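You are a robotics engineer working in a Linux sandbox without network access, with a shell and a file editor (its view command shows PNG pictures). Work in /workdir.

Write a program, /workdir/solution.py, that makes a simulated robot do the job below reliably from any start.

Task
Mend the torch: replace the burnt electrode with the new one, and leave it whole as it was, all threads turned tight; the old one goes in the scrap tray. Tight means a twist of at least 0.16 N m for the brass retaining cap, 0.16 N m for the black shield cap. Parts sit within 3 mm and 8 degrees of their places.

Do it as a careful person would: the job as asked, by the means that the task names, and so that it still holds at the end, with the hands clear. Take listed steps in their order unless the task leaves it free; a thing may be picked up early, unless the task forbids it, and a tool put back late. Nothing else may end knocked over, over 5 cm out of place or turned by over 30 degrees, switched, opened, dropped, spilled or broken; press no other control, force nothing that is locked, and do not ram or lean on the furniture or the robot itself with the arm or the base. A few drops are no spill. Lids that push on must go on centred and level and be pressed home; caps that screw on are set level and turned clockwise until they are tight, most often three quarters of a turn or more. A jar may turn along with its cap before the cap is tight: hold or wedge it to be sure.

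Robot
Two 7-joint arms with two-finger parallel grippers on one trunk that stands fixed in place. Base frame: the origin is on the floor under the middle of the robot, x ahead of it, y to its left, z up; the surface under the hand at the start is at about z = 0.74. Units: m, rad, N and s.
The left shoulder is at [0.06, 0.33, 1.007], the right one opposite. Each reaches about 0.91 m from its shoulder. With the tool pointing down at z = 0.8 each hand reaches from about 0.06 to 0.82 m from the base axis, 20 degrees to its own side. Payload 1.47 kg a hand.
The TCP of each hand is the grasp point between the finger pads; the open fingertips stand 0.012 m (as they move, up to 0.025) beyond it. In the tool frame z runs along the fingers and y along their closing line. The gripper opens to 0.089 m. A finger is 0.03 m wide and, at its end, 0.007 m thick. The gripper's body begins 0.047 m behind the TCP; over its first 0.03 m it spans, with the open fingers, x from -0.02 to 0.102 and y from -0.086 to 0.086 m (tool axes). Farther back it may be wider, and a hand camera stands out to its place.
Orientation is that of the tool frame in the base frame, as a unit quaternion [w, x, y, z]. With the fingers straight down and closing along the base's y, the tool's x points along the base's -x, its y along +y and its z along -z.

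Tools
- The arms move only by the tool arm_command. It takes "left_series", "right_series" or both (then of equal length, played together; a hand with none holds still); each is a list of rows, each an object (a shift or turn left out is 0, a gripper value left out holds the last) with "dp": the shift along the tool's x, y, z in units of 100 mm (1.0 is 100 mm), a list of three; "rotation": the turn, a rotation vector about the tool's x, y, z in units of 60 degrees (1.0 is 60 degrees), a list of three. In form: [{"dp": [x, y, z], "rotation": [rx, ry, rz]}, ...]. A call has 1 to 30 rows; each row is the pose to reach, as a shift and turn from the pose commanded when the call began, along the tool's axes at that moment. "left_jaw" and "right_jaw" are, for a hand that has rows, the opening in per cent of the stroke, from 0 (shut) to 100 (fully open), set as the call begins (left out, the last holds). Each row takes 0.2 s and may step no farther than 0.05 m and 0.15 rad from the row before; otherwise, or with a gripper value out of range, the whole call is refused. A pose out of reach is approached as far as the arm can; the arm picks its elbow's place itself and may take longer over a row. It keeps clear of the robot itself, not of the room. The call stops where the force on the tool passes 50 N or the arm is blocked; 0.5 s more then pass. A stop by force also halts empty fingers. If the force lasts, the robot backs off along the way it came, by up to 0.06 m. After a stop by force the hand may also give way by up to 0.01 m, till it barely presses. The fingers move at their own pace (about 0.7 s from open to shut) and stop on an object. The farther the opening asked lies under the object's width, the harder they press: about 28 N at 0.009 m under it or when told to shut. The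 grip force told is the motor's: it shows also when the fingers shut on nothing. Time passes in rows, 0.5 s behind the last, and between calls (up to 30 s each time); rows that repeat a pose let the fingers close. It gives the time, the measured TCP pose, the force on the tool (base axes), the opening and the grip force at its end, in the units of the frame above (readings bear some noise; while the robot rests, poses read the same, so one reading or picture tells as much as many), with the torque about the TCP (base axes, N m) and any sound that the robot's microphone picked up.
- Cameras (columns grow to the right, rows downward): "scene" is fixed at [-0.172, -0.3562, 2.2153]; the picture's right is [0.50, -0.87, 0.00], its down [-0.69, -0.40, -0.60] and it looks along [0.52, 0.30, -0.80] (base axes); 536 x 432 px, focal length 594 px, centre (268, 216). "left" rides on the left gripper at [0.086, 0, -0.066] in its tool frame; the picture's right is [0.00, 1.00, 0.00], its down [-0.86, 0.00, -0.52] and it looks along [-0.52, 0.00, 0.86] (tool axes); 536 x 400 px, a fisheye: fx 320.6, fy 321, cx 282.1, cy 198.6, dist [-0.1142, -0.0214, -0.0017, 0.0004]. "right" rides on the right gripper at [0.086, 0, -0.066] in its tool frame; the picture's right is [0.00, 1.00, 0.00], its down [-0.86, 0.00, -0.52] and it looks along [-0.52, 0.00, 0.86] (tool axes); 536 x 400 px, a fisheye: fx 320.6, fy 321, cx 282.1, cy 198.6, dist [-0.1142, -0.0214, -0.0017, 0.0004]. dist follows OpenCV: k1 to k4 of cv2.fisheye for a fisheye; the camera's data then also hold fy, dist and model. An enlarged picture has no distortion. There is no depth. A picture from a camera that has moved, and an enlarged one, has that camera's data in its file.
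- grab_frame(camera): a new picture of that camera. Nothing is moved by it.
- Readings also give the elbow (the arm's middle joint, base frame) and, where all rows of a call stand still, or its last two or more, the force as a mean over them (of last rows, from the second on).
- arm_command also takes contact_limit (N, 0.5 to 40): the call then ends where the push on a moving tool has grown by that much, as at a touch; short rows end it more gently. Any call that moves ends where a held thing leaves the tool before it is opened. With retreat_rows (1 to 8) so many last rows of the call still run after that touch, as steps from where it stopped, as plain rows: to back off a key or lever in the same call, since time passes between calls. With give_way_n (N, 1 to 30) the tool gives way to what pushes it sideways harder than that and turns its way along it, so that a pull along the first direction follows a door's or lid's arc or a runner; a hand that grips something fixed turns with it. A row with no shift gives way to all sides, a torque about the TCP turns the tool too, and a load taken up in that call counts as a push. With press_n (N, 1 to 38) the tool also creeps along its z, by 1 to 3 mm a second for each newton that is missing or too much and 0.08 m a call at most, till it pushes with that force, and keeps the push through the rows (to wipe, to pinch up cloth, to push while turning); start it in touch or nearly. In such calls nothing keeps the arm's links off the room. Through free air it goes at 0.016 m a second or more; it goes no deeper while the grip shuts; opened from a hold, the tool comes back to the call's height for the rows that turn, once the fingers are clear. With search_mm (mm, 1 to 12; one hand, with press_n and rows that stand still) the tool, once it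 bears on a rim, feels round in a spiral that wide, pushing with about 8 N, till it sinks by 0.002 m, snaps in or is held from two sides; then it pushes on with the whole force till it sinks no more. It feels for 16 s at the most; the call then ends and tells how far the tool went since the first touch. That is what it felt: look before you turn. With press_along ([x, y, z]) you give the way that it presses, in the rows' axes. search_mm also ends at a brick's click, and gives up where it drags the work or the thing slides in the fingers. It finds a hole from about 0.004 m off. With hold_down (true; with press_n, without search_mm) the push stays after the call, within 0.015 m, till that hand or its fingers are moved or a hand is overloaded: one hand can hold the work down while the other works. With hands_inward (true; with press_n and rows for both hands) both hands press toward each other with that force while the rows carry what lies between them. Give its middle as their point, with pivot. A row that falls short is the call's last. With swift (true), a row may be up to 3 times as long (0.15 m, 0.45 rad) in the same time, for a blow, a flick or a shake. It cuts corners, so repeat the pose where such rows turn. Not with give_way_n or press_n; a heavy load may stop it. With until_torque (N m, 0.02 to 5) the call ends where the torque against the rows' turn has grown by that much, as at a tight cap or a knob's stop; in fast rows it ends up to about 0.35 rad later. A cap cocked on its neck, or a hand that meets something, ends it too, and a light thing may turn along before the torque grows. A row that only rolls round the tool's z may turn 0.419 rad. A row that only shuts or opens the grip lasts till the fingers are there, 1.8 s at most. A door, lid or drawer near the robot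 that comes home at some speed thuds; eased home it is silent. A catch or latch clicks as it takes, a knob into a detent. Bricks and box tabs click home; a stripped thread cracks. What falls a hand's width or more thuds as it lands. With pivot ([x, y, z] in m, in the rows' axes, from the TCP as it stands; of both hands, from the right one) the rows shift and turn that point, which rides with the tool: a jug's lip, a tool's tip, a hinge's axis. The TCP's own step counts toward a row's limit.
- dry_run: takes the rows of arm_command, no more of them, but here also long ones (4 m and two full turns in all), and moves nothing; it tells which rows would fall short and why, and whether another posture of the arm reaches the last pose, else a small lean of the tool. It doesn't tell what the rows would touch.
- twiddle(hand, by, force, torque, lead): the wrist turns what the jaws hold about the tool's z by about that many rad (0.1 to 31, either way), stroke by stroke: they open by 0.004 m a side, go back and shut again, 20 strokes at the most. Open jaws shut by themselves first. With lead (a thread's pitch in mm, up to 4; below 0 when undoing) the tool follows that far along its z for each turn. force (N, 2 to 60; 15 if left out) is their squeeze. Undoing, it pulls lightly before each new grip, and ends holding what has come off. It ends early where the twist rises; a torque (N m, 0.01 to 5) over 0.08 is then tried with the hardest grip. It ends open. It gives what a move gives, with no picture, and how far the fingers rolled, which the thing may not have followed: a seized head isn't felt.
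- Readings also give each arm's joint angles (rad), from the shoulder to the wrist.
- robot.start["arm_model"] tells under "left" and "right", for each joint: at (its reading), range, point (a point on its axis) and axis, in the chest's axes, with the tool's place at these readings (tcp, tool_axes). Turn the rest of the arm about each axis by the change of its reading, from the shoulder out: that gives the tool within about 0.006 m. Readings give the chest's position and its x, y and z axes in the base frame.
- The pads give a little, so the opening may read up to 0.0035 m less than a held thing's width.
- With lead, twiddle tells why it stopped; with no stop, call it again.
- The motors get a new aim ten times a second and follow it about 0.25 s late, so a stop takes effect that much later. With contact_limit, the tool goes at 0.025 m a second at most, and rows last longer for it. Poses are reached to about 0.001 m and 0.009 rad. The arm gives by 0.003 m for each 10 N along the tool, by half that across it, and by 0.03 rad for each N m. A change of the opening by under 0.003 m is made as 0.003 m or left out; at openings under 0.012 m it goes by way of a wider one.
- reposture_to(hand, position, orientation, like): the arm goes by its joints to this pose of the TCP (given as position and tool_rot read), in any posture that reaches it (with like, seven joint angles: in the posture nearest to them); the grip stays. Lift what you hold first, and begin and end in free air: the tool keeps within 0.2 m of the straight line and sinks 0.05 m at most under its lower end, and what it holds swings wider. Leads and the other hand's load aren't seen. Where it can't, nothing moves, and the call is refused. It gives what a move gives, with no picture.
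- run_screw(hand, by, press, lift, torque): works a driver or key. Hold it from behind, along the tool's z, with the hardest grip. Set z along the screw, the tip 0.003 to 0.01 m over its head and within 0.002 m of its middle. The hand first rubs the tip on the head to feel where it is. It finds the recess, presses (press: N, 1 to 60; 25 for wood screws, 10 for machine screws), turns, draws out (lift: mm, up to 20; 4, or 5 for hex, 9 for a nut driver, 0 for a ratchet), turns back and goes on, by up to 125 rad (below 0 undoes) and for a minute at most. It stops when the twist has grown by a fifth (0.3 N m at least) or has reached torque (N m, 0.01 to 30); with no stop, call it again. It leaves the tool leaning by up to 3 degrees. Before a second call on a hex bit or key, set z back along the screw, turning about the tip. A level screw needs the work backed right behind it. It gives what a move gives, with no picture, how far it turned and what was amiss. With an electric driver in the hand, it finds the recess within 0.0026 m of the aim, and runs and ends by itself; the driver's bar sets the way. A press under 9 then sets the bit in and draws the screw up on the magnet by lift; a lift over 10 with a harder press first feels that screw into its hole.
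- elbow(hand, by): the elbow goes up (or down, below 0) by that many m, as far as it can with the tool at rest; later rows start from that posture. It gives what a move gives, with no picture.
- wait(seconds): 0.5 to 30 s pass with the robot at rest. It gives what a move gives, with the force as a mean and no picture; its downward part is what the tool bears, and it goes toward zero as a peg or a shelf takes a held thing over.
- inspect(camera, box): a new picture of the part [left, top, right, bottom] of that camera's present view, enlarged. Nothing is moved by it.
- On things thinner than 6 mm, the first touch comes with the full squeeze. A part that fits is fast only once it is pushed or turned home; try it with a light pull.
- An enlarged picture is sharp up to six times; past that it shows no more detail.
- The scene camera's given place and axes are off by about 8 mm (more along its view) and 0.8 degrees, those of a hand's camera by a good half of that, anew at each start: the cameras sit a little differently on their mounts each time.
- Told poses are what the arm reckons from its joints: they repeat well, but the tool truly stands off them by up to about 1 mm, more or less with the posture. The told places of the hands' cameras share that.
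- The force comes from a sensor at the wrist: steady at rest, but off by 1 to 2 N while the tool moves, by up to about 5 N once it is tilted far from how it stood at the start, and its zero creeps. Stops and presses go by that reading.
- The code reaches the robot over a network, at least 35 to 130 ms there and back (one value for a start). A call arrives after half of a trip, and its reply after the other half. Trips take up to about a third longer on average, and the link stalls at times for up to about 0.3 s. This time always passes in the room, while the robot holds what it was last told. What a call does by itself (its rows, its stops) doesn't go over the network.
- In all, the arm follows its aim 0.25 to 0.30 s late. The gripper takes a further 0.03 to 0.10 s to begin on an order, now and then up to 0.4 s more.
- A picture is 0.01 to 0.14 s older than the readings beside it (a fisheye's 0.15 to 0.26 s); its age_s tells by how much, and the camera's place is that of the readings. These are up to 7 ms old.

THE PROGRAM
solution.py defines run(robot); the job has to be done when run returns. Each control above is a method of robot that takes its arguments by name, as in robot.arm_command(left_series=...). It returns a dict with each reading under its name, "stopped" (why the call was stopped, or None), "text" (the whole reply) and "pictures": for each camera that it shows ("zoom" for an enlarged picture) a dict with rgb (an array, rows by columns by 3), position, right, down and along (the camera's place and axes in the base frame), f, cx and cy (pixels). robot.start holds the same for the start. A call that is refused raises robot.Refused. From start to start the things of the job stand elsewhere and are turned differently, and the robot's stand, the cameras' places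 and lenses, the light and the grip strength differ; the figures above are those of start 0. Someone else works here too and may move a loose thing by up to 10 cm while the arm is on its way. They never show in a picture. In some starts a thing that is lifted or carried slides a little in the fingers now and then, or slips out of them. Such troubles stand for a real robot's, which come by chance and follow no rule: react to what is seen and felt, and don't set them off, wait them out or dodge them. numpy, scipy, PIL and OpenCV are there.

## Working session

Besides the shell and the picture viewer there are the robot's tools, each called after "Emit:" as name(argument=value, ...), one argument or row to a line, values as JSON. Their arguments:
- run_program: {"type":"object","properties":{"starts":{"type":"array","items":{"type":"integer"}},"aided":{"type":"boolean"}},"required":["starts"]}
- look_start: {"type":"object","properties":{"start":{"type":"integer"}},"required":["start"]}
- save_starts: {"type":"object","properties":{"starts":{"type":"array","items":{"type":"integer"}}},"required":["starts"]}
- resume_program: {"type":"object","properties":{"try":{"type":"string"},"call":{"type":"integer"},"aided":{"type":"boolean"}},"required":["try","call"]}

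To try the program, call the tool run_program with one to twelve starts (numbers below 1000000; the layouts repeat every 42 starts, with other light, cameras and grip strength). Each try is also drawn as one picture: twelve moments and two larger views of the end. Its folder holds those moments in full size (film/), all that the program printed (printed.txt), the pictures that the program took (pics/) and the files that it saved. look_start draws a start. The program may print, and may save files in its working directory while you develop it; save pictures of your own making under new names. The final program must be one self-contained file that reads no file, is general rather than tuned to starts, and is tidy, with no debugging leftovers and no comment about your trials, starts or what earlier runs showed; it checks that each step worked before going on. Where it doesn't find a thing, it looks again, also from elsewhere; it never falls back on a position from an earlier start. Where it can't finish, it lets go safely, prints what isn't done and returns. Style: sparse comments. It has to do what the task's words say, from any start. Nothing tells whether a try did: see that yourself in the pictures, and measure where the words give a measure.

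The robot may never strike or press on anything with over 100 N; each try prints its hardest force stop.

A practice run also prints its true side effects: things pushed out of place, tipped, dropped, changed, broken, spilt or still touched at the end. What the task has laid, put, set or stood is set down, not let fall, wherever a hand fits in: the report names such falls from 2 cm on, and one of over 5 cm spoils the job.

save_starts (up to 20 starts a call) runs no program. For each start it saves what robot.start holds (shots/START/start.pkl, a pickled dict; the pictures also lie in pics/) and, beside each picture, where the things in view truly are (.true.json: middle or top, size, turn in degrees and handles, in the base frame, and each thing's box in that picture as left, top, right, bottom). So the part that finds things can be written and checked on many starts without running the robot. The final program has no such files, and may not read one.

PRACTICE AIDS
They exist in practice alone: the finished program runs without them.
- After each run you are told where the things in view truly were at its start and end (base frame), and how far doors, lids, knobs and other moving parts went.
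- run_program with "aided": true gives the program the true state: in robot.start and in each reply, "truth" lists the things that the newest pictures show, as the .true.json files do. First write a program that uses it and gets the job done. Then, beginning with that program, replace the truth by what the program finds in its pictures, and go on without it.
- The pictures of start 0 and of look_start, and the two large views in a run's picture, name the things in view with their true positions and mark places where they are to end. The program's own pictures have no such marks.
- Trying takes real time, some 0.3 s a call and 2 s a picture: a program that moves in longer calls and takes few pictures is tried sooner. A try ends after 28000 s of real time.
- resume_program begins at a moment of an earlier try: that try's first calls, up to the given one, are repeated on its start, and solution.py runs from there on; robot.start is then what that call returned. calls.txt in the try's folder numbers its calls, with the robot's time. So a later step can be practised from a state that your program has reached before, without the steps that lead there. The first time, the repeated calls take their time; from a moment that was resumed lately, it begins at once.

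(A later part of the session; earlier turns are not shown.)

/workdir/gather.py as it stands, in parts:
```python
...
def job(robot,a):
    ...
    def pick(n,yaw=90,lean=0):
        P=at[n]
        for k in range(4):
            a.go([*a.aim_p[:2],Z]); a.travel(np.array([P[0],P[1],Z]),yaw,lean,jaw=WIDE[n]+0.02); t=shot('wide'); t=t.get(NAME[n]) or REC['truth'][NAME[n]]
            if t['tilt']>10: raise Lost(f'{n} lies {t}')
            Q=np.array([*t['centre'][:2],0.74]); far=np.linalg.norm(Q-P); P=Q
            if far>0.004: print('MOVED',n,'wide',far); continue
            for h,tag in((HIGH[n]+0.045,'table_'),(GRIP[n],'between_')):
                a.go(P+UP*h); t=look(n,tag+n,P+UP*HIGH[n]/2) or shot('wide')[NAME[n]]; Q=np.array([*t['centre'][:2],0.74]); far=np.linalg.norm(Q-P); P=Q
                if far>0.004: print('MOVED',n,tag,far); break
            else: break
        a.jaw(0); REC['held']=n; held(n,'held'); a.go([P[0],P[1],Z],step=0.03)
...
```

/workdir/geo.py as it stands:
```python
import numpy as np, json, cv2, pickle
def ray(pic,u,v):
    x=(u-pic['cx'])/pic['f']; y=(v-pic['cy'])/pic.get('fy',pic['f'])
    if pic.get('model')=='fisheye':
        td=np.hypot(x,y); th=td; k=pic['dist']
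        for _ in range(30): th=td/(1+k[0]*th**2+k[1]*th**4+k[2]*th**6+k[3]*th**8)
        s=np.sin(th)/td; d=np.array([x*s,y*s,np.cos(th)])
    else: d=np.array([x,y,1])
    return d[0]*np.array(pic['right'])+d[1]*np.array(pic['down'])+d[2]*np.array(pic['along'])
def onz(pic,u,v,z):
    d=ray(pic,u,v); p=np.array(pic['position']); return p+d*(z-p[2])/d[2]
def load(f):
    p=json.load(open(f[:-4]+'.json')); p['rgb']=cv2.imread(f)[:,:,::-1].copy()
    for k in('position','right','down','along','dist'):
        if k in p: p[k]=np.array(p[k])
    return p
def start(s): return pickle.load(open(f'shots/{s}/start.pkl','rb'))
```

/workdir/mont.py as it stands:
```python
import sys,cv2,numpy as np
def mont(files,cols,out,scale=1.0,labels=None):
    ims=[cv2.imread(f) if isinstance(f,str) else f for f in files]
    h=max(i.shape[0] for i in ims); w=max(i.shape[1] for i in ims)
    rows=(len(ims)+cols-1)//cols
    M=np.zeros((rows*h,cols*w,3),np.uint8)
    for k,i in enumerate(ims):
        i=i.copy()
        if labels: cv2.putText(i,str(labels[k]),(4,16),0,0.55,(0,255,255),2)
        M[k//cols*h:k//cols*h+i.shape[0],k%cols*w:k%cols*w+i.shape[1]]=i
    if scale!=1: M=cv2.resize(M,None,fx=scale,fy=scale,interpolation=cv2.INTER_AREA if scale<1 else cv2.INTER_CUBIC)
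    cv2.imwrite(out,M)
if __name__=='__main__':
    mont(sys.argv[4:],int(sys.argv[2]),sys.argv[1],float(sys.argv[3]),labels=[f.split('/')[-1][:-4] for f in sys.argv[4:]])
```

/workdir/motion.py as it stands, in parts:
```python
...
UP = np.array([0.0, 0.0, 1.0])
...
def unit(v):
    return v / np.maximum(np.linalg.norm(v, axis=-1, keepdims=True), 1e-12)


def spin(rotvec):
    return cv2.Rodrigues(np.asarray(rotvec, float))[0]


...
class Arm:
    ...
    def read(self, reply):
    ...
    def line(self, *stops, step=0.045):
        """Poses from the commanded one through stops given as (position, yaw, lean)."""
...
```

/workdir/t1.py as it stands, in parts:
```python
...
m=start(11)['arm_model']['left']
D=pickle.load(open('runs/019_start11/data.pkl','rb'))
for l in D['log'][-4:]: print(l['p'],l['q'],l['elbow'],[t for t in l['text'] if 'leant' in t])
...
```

View /workdir/v/a.png

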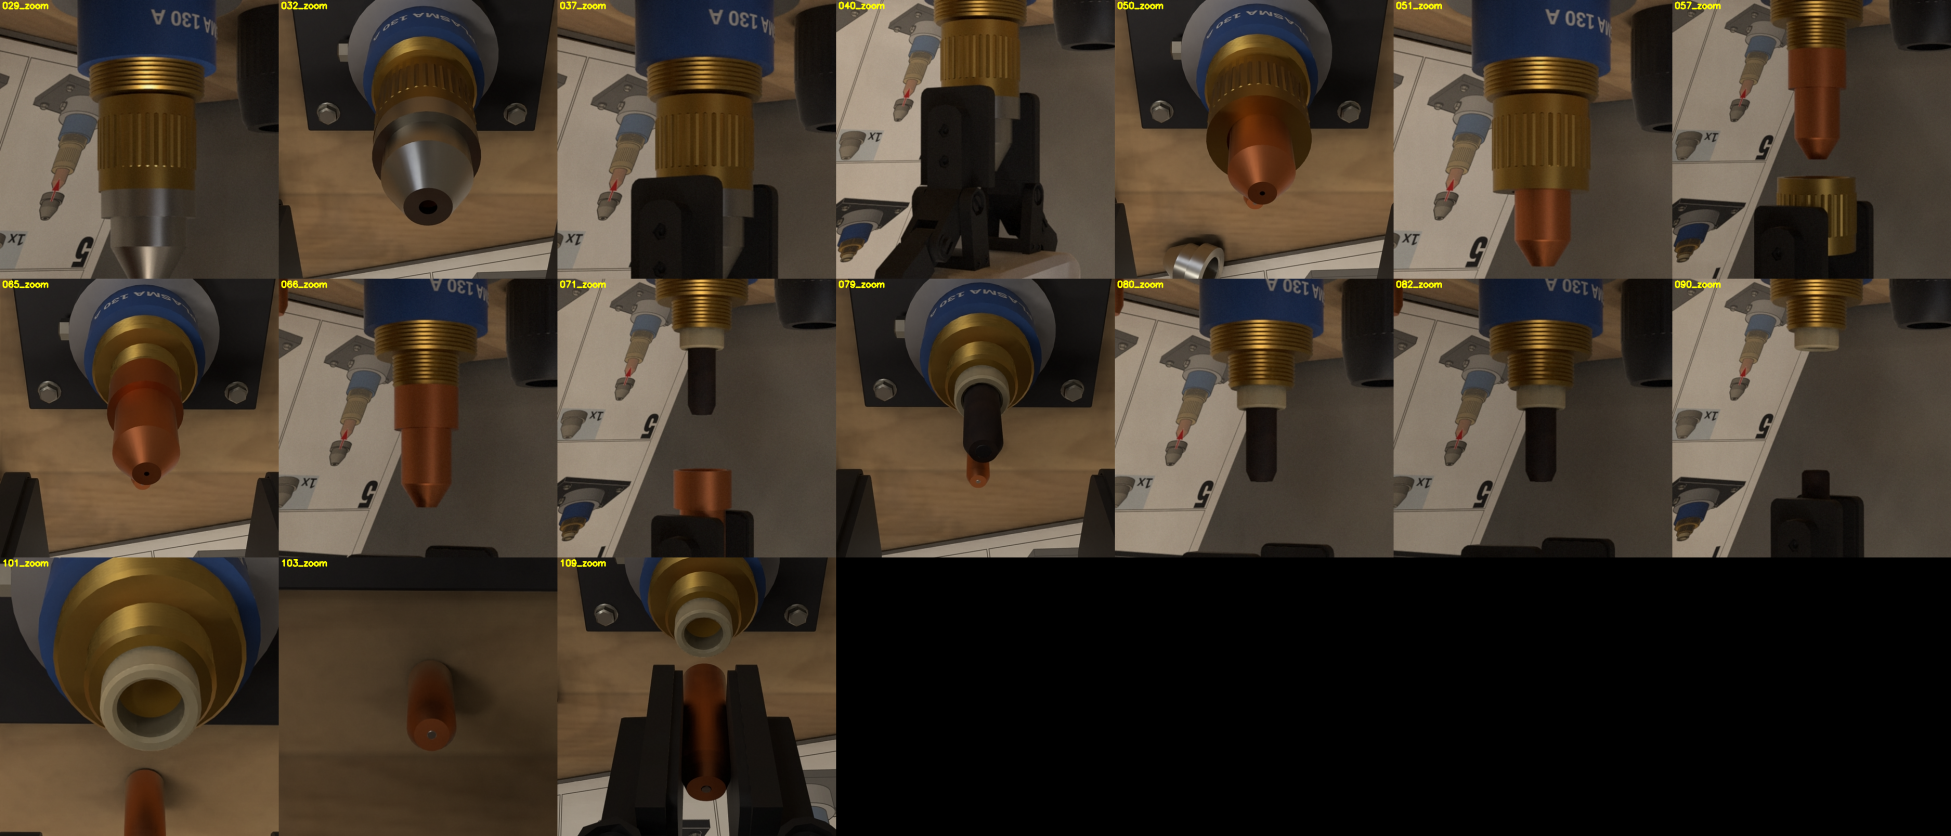

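```bash
cd /workdir && cat > core.py <<'E'
from motion import *


class View:
    """A picture of the hand camera, with the camera's place corrected by mount (shift and turn in tool axes)."""

    def __init__(self, picture, tcp, tool, mount):
        self.picture, self.tcp, self.tool = picture, tcp, tool
        self.rgb = np.asarray(picture["rgb"])
        self.remount(mount)
        tones = cv2.GaussianBlur(np.log(self.rgb.astype(np.float32) + 12), (0, 0), 1.0 if "dist" in picture else 1.4)
        gx, gy = cv2.Sobel(tones, -1, 1, 0, scale=1 / 8), cv2.Sobel(tones, -1, 0, 1, scale=1 / 8)
        power = (gx * gx + gy * gy).sum(2)
        floor = power + 6 * np.median(power) + 2e-5
        self.edges = np.dstack([(gx * gx - gy * gy).sum(2) / floor, 2 * (gx * gy).sum(2) / floor, power])

    def remount(self, mount):
        told = np.array([self.picture[name] for name in ("right", "down", "along")])
        self.axes = told @ self.tool @ spin(mount[3:]).T @ self.tool.T
        self.eye = self.picture["position"] + self.tool @ mount[:3]

    def project(self, points):
        picture, local = self.picture, (points - self.eye) @ self.axes.T
        if "dist" in picture:
            radius = np.maximum(np.hypot(local[..., 0], local[..., 1]), 1e-9)
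            angle = np.minimum(np.arctan2(radius, local[..., 2]), 1.35)
            scale = angle * np.polyval([*picture["dist"][::-1], 1], angle * angle) / radius
        else:
            scale = 1 / np.maximum(local[..., 2], 1e-3)
        return local[..., :2] * scale[..., None] * [picture["f"], picture.get("fy", picture["f"])] + [picture["cx"], picture["cy"]]

    def lines(self, points, tangents):
        """Pixels and picture normals of edge points."""
        pixels = self.project(points)
        along = unit(self.project(points + 2e-4 * tangents) - pixels)
        return pixels, along[..., ::-1] * [1, -1]


def sample(image, pixels):
    flat = pixels.reshape(-1, 2).astype(np.float32)
    flat = np.pad(flat, ((0, 1024 - len(flat) % 1024), (0, 0))).reshape(-1, 1024, 2)
    values = cv2.remap(image, flat, None, cv2.INTER_LINEAR).reshape(-1, *image.shape[2:])
    return values[:pixels.size // 2].reshape(*pixels.shape[:-1], *image.shape[2:])


def agreement(field, normals):
    """1 on a clear edge with that normal, -1 on one across it, 0 on plain ground."""
    nx, ny = normals[..., 0], normals[..., 1]
    return field[..., 0] * (nx * nx - ny * ny) + field[..., 1] * 2 * nx * ny


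def outline(stack, out, high, spacing):
    """Edges of turned bodies on one axis, seen from (out, 0, high): points, tangents and the body of each."""
    points, tangents, owners = [], [], []
    for owner, profile in enumerate(stack):
        steps = np.diff(profile, axis=0)
        normals = unit(steps[:, ::-1] * [1, -1])
        for i, (r, z) in enumerate(profile):
            count = 2 * max(int(np.pi * r / spacing), 3)
            angle = (np.arange(count) + 0.5) * 2 * np.pi / count
            faces = normals[max(i - 1, 0):i + 1]
            lit = faces[:, :1] * (out * np.cos(angle) - r) + faces[:, 1:] * (high - z) > 0
            angle = angle[lit.any(0) if len(faces) == 1 or faces[0] @ faces[1] < 0.92 else lit[0] != lit[1]]
            points.append(np.c_[r * np.cos(angle), r * np.sin(angle), 0 * angle + z])
            tangents.append(np.c_[-np.sin(angle), np.cos(angle), 0 * angle])
        for (r, z), step, (nr, nz) in zip(profile, steps, normals):
            cos = (r - nz * (high - z) / nr) / max(out, 1e-6) if nr > 0.1 else 2
            count = round(np.linalg.norm(step) / spacing)
            for sin in np.sqrt(1 - cos * cos) * np.array([-1, 1]) if abs(cos) < 1 and count else ():
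                rs, zs = ([r, z] + np.outer((np.arange(count) + 0.5) / count, step)).T
                points.append(np.c_[rs * cos, rs * sin, zs])
                tangents.append(np.tile(unit(np.array([step[0] * cos, step[0] * sin, step[1]])), (count, 1)))
        owners += [owner] * (sum(map(len, points)) - len(owners))
    points, tangents = np.vstack(points), np.vstack(tangents)
    rays = points + np.geomspace(5e-4, 0.09, 26)[:, None, None] * unit([out, 0, high] - points)
    radius, seen = np.hypot(rays[..., 0], rays[..., 1]), np.ones(len(points), bool)
    for profile in stack:
        seen &= (radius > np.interp(rays[..., 2], profile[:, 1], profile[:, 0], 0, 0) - 2e-4).all(0)
    return points[seen], tangents[seen], np.array(owners)[seen]


def frames(eye, feet, axes):
    """For bodies at feet along axes: their axes as rows, x toward the eye, and the eye's place in them."""
    high = ((eye - feet) * axes).sum(-1)
    across = eye - feet - high[..., None] * axes
    x = unit(across)
    return np.stack([x, np.cross(axes, x), axes], -2), np.linalg.norm(across, axis=-1), high


def snap(view, pixels, normals, width):
    """For each edge point, the way to the picture's edges near it and how well they back it."""
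    reach = np.arange(-np.ceil(3 * width) - 1, np.ceil(3 * width) + 2)
    field = sample(view.edges, pixels[:, None] + reach[:, None] * normals[:, None])
    before, here, after = (np.sqrt(field[:, s, 2]) for s in (slice(-2), slice(1, -1), slice(2, None)))
    peak = (here > before) & (here >= after)
    offset = reach[1:-1] + peak * 0.5 * (after - before) / np.maximum(2 * here - before - after, 1e-9)
    weight = peak * np.maximum(agreement(field[:, 1:-1], normals[:, None]), 0) ** 2 * np.exp(-0.5 * (offset / width) ** 2)
    total = weight.sum(1)
    return (weight * offset).sum(1) / (total + 1e-9), np.minimum(total, 1)
E
cat > prof.py <<'E'
import numpy as np
PROF=dict(
 body=[(36,8),(36,26),(24,26),(24,53),(19.5,53),(19.5,63),(12.5,63),(12.5,74),(9.5,74),(9.5,82),(6.6,82)],
 new=[(6,0),(6,33),(4.2,36),(1.1,36)],
 old=[(6,0),(6,33),(4.2,36),(1.1,36)],
 nozzle=[(10,0),(12.5,0),(12.5,16),(9.8,16),(9.8,36),(4.2,46),(0.9,46)],
 brass=[(12.7,0),(17,0),(17,31),(10.3,31)],
 shield=[(10.3,0),(16.5,0),(16.5,9),(13,9),(13,18),(5.5,31),(2.5,31)],
 cap=[(20,0),(24,0),(24,30),(22.5,42),(19,54),(14,54)])
PROF={k:np.array(v,float)/1000 for k,v in PROF.items()}
SEAT=dict(body=0,cap=.053,shield=.094,brass=.063,nozzle=.074,old=.074,new=.074)
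NAME=dict(cap='black shield cap',shield='torch shield',brass='brass retaining cap',nozzle='copper nozzle',old='burnt electrode',new='new electrode')
E
cat > dv.py <<'E'
import pickle,glob,numpy as np,cv2
from core import *
from prof import *
from mont import mont
np.set_printoptions(precision=3, suppress=True, linewidth=220)
def L(r): return pickle.load(open(glob.glob(f'runs/{r}')[-1]+'/data.pkl','rb'))
def V(p,m=np.zeros(6)): return View(p['pic'],p['p'],p['R'],m)
def torchxy(D):
    for p in D['pics']:
        if NAME['cap'] in p['truth']: return np.array([*p['truth'][NAME['cap']]['centre'][:2],.74])
def stack(names,P=None): return [(P or PROF)[n]+[0,SEAT[n]] for n in names]
def edges(v,st,foot,axis=UP,sp=0.001):
    F,out,high=frames(v.eye,foot,axis); pts,tan,own=outline(st,out,high,sp); return foot+pts@F,tan@F,own
def draw(v,pts,img=None,col=(0,255,0),gamma=0.6):
    if img is None: img=((v.rgb[:,:,::-1]/255.)**gamma*255).astype(np.uint8).copy()
    for u in v.project(pts): cv2.circle(img,tuple(np.round(u*16).astype(int).tolist()),12,col,-1,cv2.LINE_AA,4)
    return img
E
python3 - <<'E'
from dv import *
D=L('022_start101'); T=torchxy(D); print([(i,p['tag']) for i,p in enumerate(D['pics'])][:30]); print({k:v for k,v in D['pics'][6]['pic'].items() if k!='rgb'}); print({k:v for k,v in D['pics'][5]['pic'].items() if k!='rgb'})
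st=stack(['body','cap','shield']); vs=[V(p) for p in D['pics'] if p['tag']=='cal']
x=np.zeros(8); sig=np.array([.003]*3+[.008]*3+[.01,.01])
for w in(25,25,16,16,10,10,6,6,4,4,2.5,2.5):
    A=[np.diag(1/sig)];b=[-x/sig]
    for v in vs:
        v.remount(x[:6]); pts,tan,_=edges(v,st,T+[*x[6:],0]); px,n=v.lines(pts,tan); d,wt=snap(v,px,n,w); J=[]
        for k in range(8):
            e=np.zeros(8); e[k]=1e-5; v.remount((x+e)[:6]); J.append(((v.project(pts+[*e[6:],0])-px)*n).sum(1)/1e-5)
        s=np.sqrt(wt)/3; A.append(np.array(J).T*s[:,None]); b.append(d*s)
    x=x+np.linalg.lstsq(np.vstack(A),np.concatenate(b),rcond=None)[0]
print(x*1000)
ims=[]
for v in vs: v.remount(x[:6]); ims.append(draw(v,edges(v,st,T+[*x[6:],0])[0]))
mont(ims,4,'v/a.png',0.93)
E
```

```text
[(0, 'start'), (1, 'survey'), (2, 'survey'), (3, 'survey'), (4, 'survey'), (5, 'ring'), (6, 'cal'), (7, 'ring'), (8, 'cal'), (9, 'ring'), (10, 'cal'), (11, 'ring'), (12, 'cal'), (13, 'held'), (14, 'held'), (15, 'spot'), (16, 'held'), (17, 'down'), (18, 'table_cap'), (19, 'torch_shield'), (20, 'held'), (21, 'spot'), (22, 'held'), (23, 'down'), (24, 'table_shield'), (25, 'held'), (26, 'held'), (27, 'spot'), (28, 'held'), (29, 'down')]
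{'position': array([0.539, 0.1  , 0.966]), 'right': array([-0.706,  0.708,  0.001]), 'down': array([0.607, 0.604, 0.516]), 'along': array([ 0.365,  0.366, -0.856]), 'f': 817.9, 'cx': 268.2, 'cy': 309.0, 'age_s': 0.232}
{'position': array([0.539, 0.1  , 0.966]), 'right': array([-0.706,  0.708,  0.001]), 'down': array([0.607, 0.604, 0.516]), 'along': array([ 0.365,  0.366, -0.856]), 'f': 320.6, 'cx': 282.1, 'cy': 198.6, 'fy': 321.0, 'dist': array([-0.114, -0.021, -0.002,  0.   ]), 'model': 'fisheye', 'age_s': 0.249}
[ -8.061  -4.457  -1.019 -13.292  35.206 -34.925  -0.357   0.377]
```

View /workdir/v/a.png

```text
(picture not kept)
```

```bash
cd /workdir && python3 - <<'E'
from dv import *
from geo import load
T=np.array([.6,.21,.74]); ims=[]; lab=[]
for f in ['008_start1/pics/029','008_start1/pics/051','010_start1/pics/066','010_start1/pics/080']:
    p=load(f'runs/{f}_zoom.png'); v=View(p,np.zeros(3),np.eye(3),np.zeros(6)); d=T-v.eye; d[2]=0; print(v.eye,np.linalg.norm(d)); d=unit(d); s=np.cross(d,UP)
    r,z=np.meshgrid(np.arange(-300,300)/1e4,np.arange(1300,400,-1)/1e4)
    im=sample(v.rgb,v.project(T+r[...,None]*s+z[...,None]*UP))[:,:,::-1]; im=((im/255.)**.6*255).astype(np.uint8).copy()
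    for k in range(0,900,50): cv2.line(im,(0,k),(25,k),(0,255,0)); cv2.putText(im,str(130-k//10),(28,k+5),0,.45,(0,255,0))
    for k in range(0,600,50): cv2.line(im,(k,0),(k,20),(0,255,0))
    ims.append(im); lab.append(f[-3:])
mont(ims,4,'v/a.png',0.82)
E
```

```text
[ 0.449 -0.052  0.858] 0.30198903953620565
[ 0.449 -0.052  0.858] 0.30211251215399865
[ 0.449 -0.052  0.858] 0.30229892490711907
[ 0.449 -0.052  0.858] 0.30221225984397126
```

View /workdir/v/a.png

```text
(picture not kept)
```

```bash
cd /workdir && cat > prof.py <<'E'
import numpy as np
PROF=dict(
 body=[(33,8),(33,24),(24,24),(24,52),(20,52),(20,62),(12.8,62),(12.8,74),(9.6,74),(9.6,81),(8.8,82),(6.8,82)],
 new=[(6,0),(6,32),(4.2,36),(1.1,36)],
 nozzle=[(10,0),(12.5,0),(12.5,16),(9.8,16),(9.8,37),(3.9,46),(0.9,46)],
 brass=[(12.7,0),(17,0),(17,31),(10.3,31)],
 shield=[(10.3,0),(16.5,0),(16.5,9),(13.2,9),(13.2,19),(6.3,31),(2.3,31)],
 cap=[(20,0),(24,0),(24,30),(22,44),(18,54),(14,54)])
PROF={k:np.array(v,float)/1000 for k,v in PROF.items()}; PROF['old']=PROF['new']
SEAT=dict(body=0,cap=.053,shield=.094,brass=.063,nozzle=.074,old=.074,new=.074)
NAME=dict(cap='black shield cap',shield='torch shield',brass='brass retaining cap',nozzle='copper nozzle',old='burnt electrode',new='new electrode')
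E
cat > ba.py <<'E'
from dv import *
import sys,time
STK=dict(cal=['body','cap','shield'],torch_cap=['body','cap','shield'],torch_shield=['body','brass','shield'],torch_brass=['body','nozzle','brass'],torch_nozzle=['body','nozzle'],torch_old=['body','old'],torch_new=['body','new'],torch_bare=['body'])
runs=sys.argv[1:]; obs=[]
for ri,r in enumerate(runs):
    D=L(r); T=torchxy(D); seen=set()
    for i,p in enumerate(D['pics']):
        t=p['tag']; key=(t,p['held'])
        if t in STK: o=dict(names=STK[t],foot=T,z0=[SEAT[n] for n in STK[t]],sig=[3e-4,3e-4,2e-4],torch=1)
        elif t.startswith(('table_','between_')):
            n=t.split('_')[1]
            if n=='old' or NAME[n] not in p['truth']: continue
            o=dict(names=[n],foot=np.array([*p['truth'][NAME[n]]['centre'][:2],.74]),z0=[0],sig=[7e-4,7e-4,2e-4],torch=0)
        else: continue
        if t!='cal' and key in seen: continue
        seen.add(key); o.update(v=V(p),run=ri,tag=t,x=np.zeros(3),i=i); obs.append(o)
    del D
print(len(obs)); keys=['body','new','nozzle','brass','shield','cap']; off={}; k=0
for n in keys: off[n]=k; k+=PROF[n].size
off['old']=off['new']; NP=k; P0=np.concatenate([PROF[n].ravel() for n in keys]); NR=8*len(runs); N=NP+NR+3*len(obs)
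sig=np.r_[np.full(NP,1.5e-3),np.tile([.003]*3+[.007]*3+[.0008]*2,len(runs)),np.concatenate([o['sig'] for o in obs])]; x=np.zeros(N)
ties=[]
for n in keys:
    p=PROF[n]
    for i in range(len(p)):
        if n!='body' and (p[i,1]==0 or p[i,1]==p[-1,1]): sig[off[n]+2*i+1]=1e-4
        for c in (0,1):
            if i and p[i,c]==p[i-1,c]: ties.append((off[n]+2*i+c,off[n]+2*i-2+c))
def prof(x): 
    d={n:(P0+x[:NP])[off[n]:off[n]+PROF[n].size].reshape(-1,2) for n in PROF}; return {n:np.c_[p[:,0],np.maximum.accumulate(p[:,1].round(5))] for n,p in d.items()}
for it,w in enumerate((25,25,25,16,16,16,10,10,10,6,6,6,4,4,4,3,3,2,2,2)):
    H=np.diag(1/sig**2); g=-x/sig**2; P=prof(x); sc=[]
    for a,b in ties: H[a,a]+=1e11;H[b,b]+=1e11;H[a,b]-=1e11;H[b,a]-=1e11; g[a]-=1e11*(x[a]-x[b]); g[b]+=1e11*(x[a]-x[b])
    for k,o in enumerate(obs):
        if it<6 and o['tag']!='cal': continue
        v=o['v']; r0=NP+8*o['run']; m=x[r0:r0+6]; k0=NP+NR+3*k; foot=o['foot']+x[k0:k0+3]+o['torch']*np.r_[x[r0+6:r0+8],0]; v.remount(m)
        st=[P[n]+[0,z] for n,z in zip(o['names'],o['z0'])]; pts,tan,own=edges(v,st,foot); px,nn=v.lines(pts,tan); d,wt=snap(v,px,nn,w); o['fit']=(st,foot,m.copy()); o['score']=wt.mean()
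        D3=np.stack([((v.project(pts+e*1e-5)-px)*nn).sum(1)/1e-5 for e in np.eye(3)],1); cols=[];idx=[]
        for j in range(6): v.remount(m+np.eye(6)[j]*1e-5); cols.append(((v.project(pts)-px)*nn).sum(1)/1e-5); idx.append(r0+j)
        v.remount(m); cols+=list(D3.T); idx+=[k0,k0+1,k0+2]
        if o['torch']: cols+=list(D3.T[:2]); idx+=[r0+6,r0+7]
        rad=(pts-foot)*[1,1,0]; rz=np.c_[np.linalg.norm(rad,axis=1),(pts-foot)[:,2]]; dr=(D3*unit(rad)).sum(1)
        for b,n in enumerate(o['names']):
            p=st[b]; s=np.diff(p,axis=0); f=np.clip(((rz[:,None]-p[:-1])*s).sum(2)/(s*s).sum(1),0,1); seg=np.linalg.norm(p[:-1]+f[...,None]*s-rz[:,None],axis=2).argmin(1); f=f[np.arange(len(f)),seg]
            for i in range(len(p)):
                sh=(own==b)*((seg==i)*(1-f)+(seg==i-1)*f); cols+=[sh*dr,sh*D3[:,2]]; idx+=[off[n]+2*i,off[n]+2*i+1]
        J=np.array(cols).T; W=wt/max(w,3)**2; H[np.ix_(idx,idx)]+=J.T@(J*W[:,None]); g[idx]+=J.T@(W*d)
    if it<2: H[np.arange(NP),np.arange(NP)]+=1e12
    x=x+np.linalg.solve(H,g)
P=prof(x)
for n in keys: print(n,(P[n]*1000).round(2).tolist())
print(x[NP:NP+NR].reshape(-1,8)*1000)
for t in sorted({o['tag'] for o in obs}): print(t,np.array([o['score'] for o in obs if o['tag']==t]).round(2)[:8], np.array([x[NP+NR+3*k:][:3]*1000 for k,o in enumerate(obs) if o['tag']==t]).mean(0))
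oo=[o for o in obs if o['run']==0][3:]; mont([draw(o['v'],edges(o['v'],*o['fit'][:2],sp=.0015)[0]) for o in oo],6,'v/a.png',0.62,[o['tag'] for o in oo])
pickle.dump(dict(P=P,M=dict(zip(runs,x[NP:NP+NR].reshape(-1,8)))),open('ba.pkl','wb'))
E
time python3 ba.py 022_start101 022_start104 022_start109 022_start100 022_start102 021_start103
```

```text
126
body [[32.99, 8.06], [32.99, 27.9], [23.92, 27.9], [23.92, 51.92], [21.82, 51.92], [21.82, 57.73], [12.0, 57.73], [12.0, 74.12], [9.55, 74.12], [9.55, 81.21], [8.8, 81.21], [6.39, 81.21]]
new [[5.98, 0.12], [5.98, 31.56], [4.24, 35.92], [1.07, 35.92]]
nozzle [[10.0, -0.02], [12.52, -0.02], [12.52, 15.92], [9.78, 15.92], [9.78, 36.82], [3.97, 45.97], [0.67, 45.97]]
brass [[12.7, 0.07], [16.85, 0.07], [16.85, 31.05], [10.23, 31.05]]
shield [[10.3, -0.04], [16.53, -0.04], [16.53, 9.12], [13.22, 9.12], [13.22, 19.04], [6.52, 31.1], [2.36, 31.1]]
cap [[20.0, -0.11], [24.09, -0.11], [24.09, 36.48], [19.01, 54.03], [18.0, 54.03], [13.64, 54.03]]
[[ -3.225   0.051   0.65   -2.296  -2.538   1.671  -0.251   0.343]
 [  5.464   3.082  -1.212   5.289  -9.059  -3.583   0.331  -0.283]
 [  4.272  -2.671  -3.325   2.026   3.422  -0.031  -0.035   0.337]
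 [  5.907   0.862  -5.158   0.693   1.515  -1.269  -0.494   0.1  ]
 [ -0.656   1.773  -0.058   5.869  -4.494   2.163   0.204  -0.83 ]
 [  3.858   2.295  -4.645 -11.477   1.249  -4.769  -0.305   0.643]]
between_brass [0.7  0.65 0.77 0.81 0.79 0.65] [0.076 0.394 0.002]
between_cap [0.49 0.4  0.5  0.58 0.54 0.49] [-0.198  0.403  0.007]
between_new [0.72 0.75 0.67 0.72 0.84 0.63] [-0.435  0.2    0.022]
between_nozzle [0.61 0.56 0.69 0.75 0.72 0.59] [-0.222  0.191  0.011]
between_shield [0.63 0.6  0.68 0.71 0.69 0.61] [-0.161  0.249  0.02 ]
cal [0.74 0.78 0.69 0.72 0.7  0.73 0.64 0.67] [-0.005  0.066  0.08 ]
table_brass [0.68 0.66 0.76 0.8  0.8  0.71] [ 0.095  0.3   -0.085]
table_cap [0.66 0.64 0.74 0.77 0.76 0.65] [-0.301  0.304 -0.246]
table_new [0.73 0.76 0.66 0.79 0.74 0.66] [-0.321  0.239  0.   ]
table_nozzle [0.68 0.6  0.79 0.83 0.78 0.63] [-0.163  0.026  0.029]
table_shield [0.58 0.53 0.66 0.67 0.67 0.59] [-0.211  0.051 -0.14 ]
torch_bare [0.57 0.59 0.67 0.69 0.63 0.62] [-0.023 -0.377 -0.029]
torch_brass [0.43 0.46 0.53 0.55 0.52 0.49] [ 0.055 -0.016  0.058]
torch_cap [0.57 0.55 0.65 0.66 0.65 0.59] [0.033 0.042 0.041]
torch_new [0.47 0.5  0.55 0.58 0.52 0.52] [-0.052  0.091 -0.037]
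torch_nozzle [0.45 0.43 0.56 0.57 0.5  0.5 ] [-0.046 -0.012  0.002]
torch_old [0.48 0.51 0.57 0.58 0.53 0.53] [0.057 0.102 0.051]
torch_shield [0.47 0.49 0.57 0.59 0.54 0.5 ] [-0.016 -0.088 -0.038]
real	0m21.641s
user	0m35.823s
sys	0m1.028s
```

View /workdir/v/a.png

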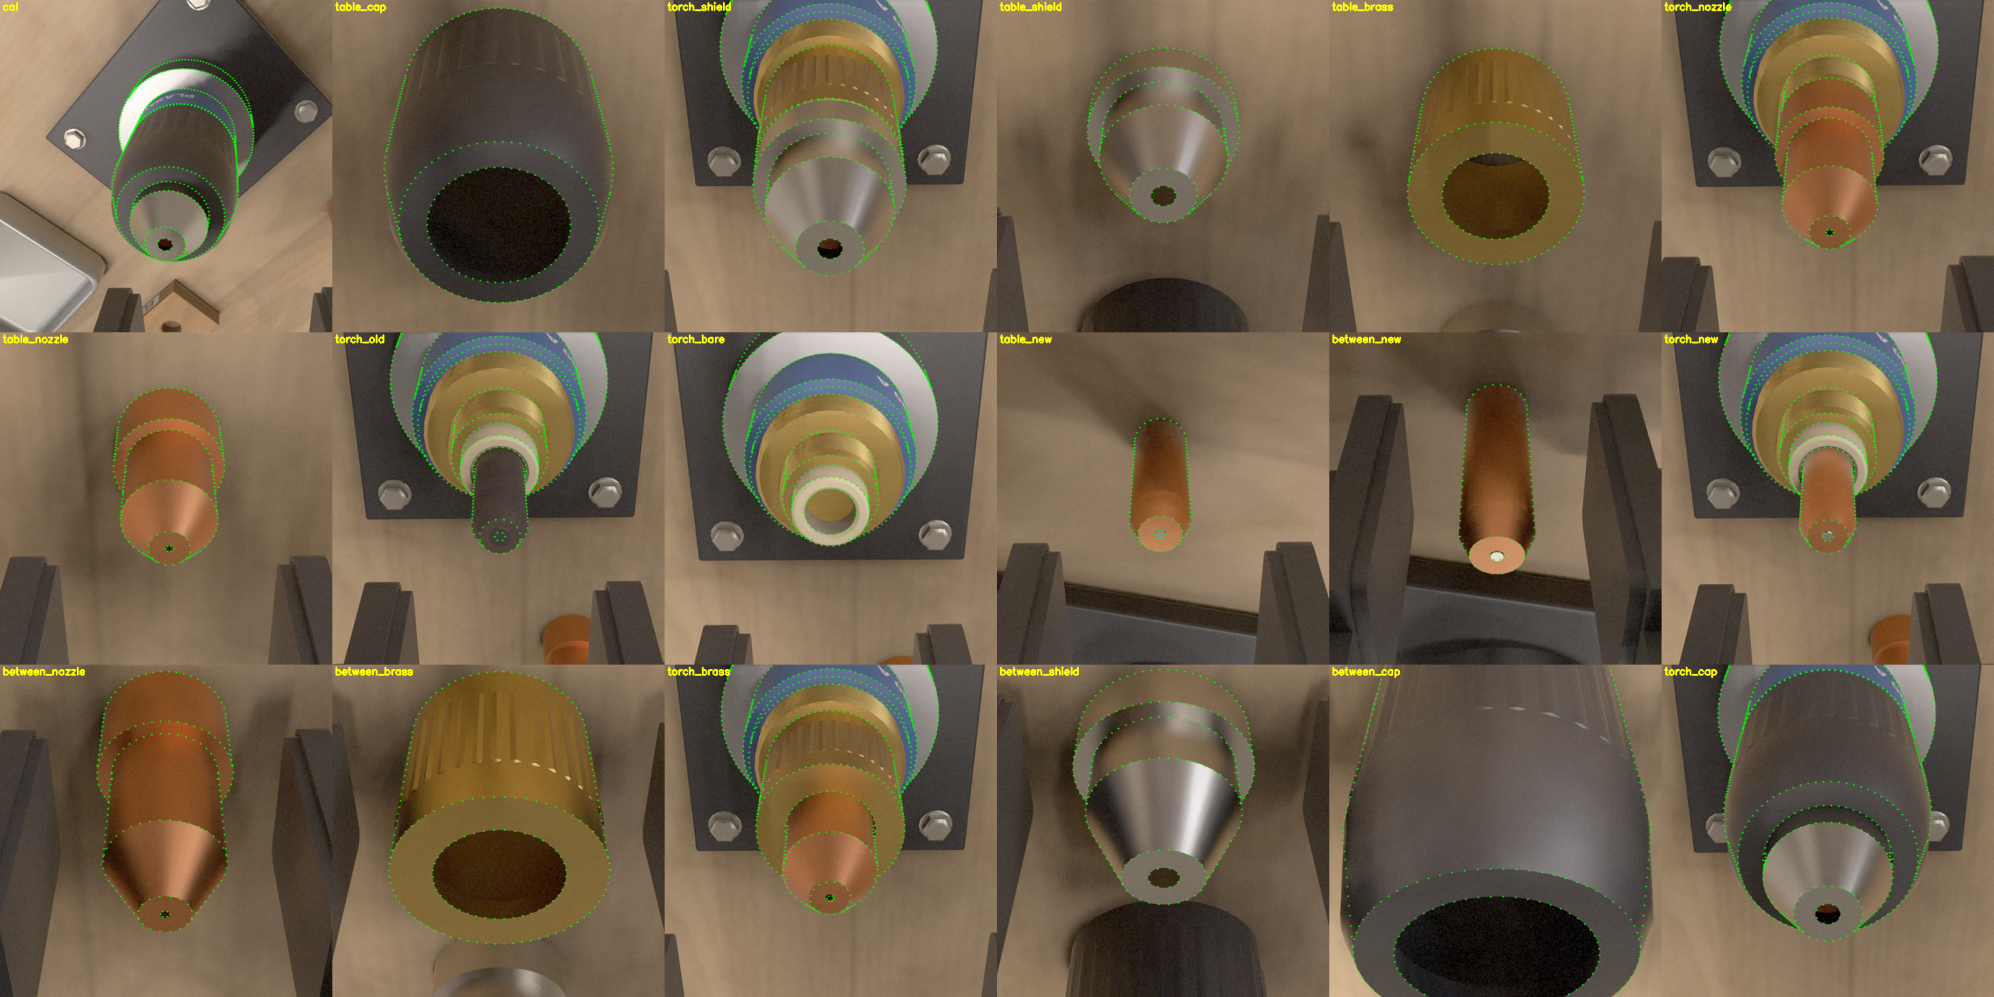

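```bash
cd /workdir && python3 - <<'E'
import re
s=open('prof.py').read()
s=s[:s.index('PROF=dict(')]+'''PROF=dict(
 body=[(33,8),(33,28),(24,28),(24,52),(20,52),(20,61),(19,62),(12.8,62),(12.8,73),(11.9,74),(9.55,74),(9.55,80.5),(8.7,81.3),(6.4,81.3)],
 new=[(6,0),(6,32),(4.2,36),(1.1,36)],
 nozzle=[(10,0),(12.5,0),(12.5,16),(9.8,16),(9.8,37),(4,46),(0.7,46)],
 brass=[(12.7,0),(16.9,0),(16.9,31),(10.2,31)],
 shield=[(10.3,0),(16.5,0),(16.5,9),(13.2,9),(13.2,19),(6.5,31),(2.4,31)],
 cap=[(20,0),(24,0),(24,36),(22.4,46),(19,54),(13.6,54)])
'''+s[s.index('PROF={k:'):]
open('prof.py','w').write(s)
E
sed -i 's/enumerate((25,25,25,16,16,16,10,10,10,6,6,6,4,4,4,3,3,2,2,2))/enumerate((25,25,16,10,6,4,6,6,4,4,3,3,2,2,2,2))/; s/if it<2: H/if it<8: H/' ba.py; python3 ba.py 022_start101 022_start104 022_start109 022_start100 022_start102 021_start103 | head -14
python3 - <<'E'
import cv2
i=cv2.imread('/workdir/v/a.png'); h=i.shape[0]//3; w=i.shape[1]//6
cv2.imwrite('/workdir/v/b.png',cv2.resize(cv2.hconcat([i[:h,w:2*w],i[h:2*h,2*w:3*w],i[2*h:3*h,5*w:6*w]]),None,fx=1.7,fy=1.7,interpolation=cv2.INTER_CUBIC))
E
```

```text
126
body [[32.98, 7.95], [32.99, 27.84], [23.93, 27.84], [23.93, 51.96], [19.98, 51.96], [19.98, 61.06], [19.22, 62.73], [13.12, 62.73], [13.12, 72.77], [12.03, 74.12], [9.55, 74.12], [9.55, 81.18], [8.7, 81.18], [6.37, 81.18]]
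new [[5.98, 0.11], [5.98, 31.56], [4.24, 35.92], [1.07, 35.92]]
nozzle [[10.0, -0.03], [12.52, -0.03], [12.52, 15.92], [9.78, 15.92], [9.78, 36.82], [3.97, 45.97], [0.67, 45.97]]
brass [[12.7, 0.06], [16.84, 0.06], [16.84, 31.03], [10.22, 31.03]]
shield [[10.3, -0.04], [16.52, -0.04], [16.52, 9.11], [13.21, 9.11], [13.21, 19.05], [6.51, 31.1], [2.36, 31.1]]
cap [[20.0, -0.08], [24.11, -0.08], [24.11, 32.98], [21.95, 47.43], [18.99, 54.03], [13.63, 54.03]]
[[ -3.354   0.036   0.684  -2.367  -1.98    1.67   -0.25    0.348]
 [  5.318   3.071  -1.187   5.247  -8.388  -3.648   0.331  -0.276]
 [  4.137  -2.693  -3.308   1.934   4.04   -0.067  -0.034   0.345]
 [  5.8     0.827  -5.152   0.599   2.023  -1.42   -0.497   0.111]
 [ -0.78    1.773  -0.028   5.845  -3.986   2.208   0.206  -0.821]
 [  3.698   2.265  -4.618 -11.55    1.98   -4.915  -0.307   0.647]]
between_brass [0.69 0.65 0.77 0.81 0.79 0.65] [ 0.084  0.434 -0.022]
```

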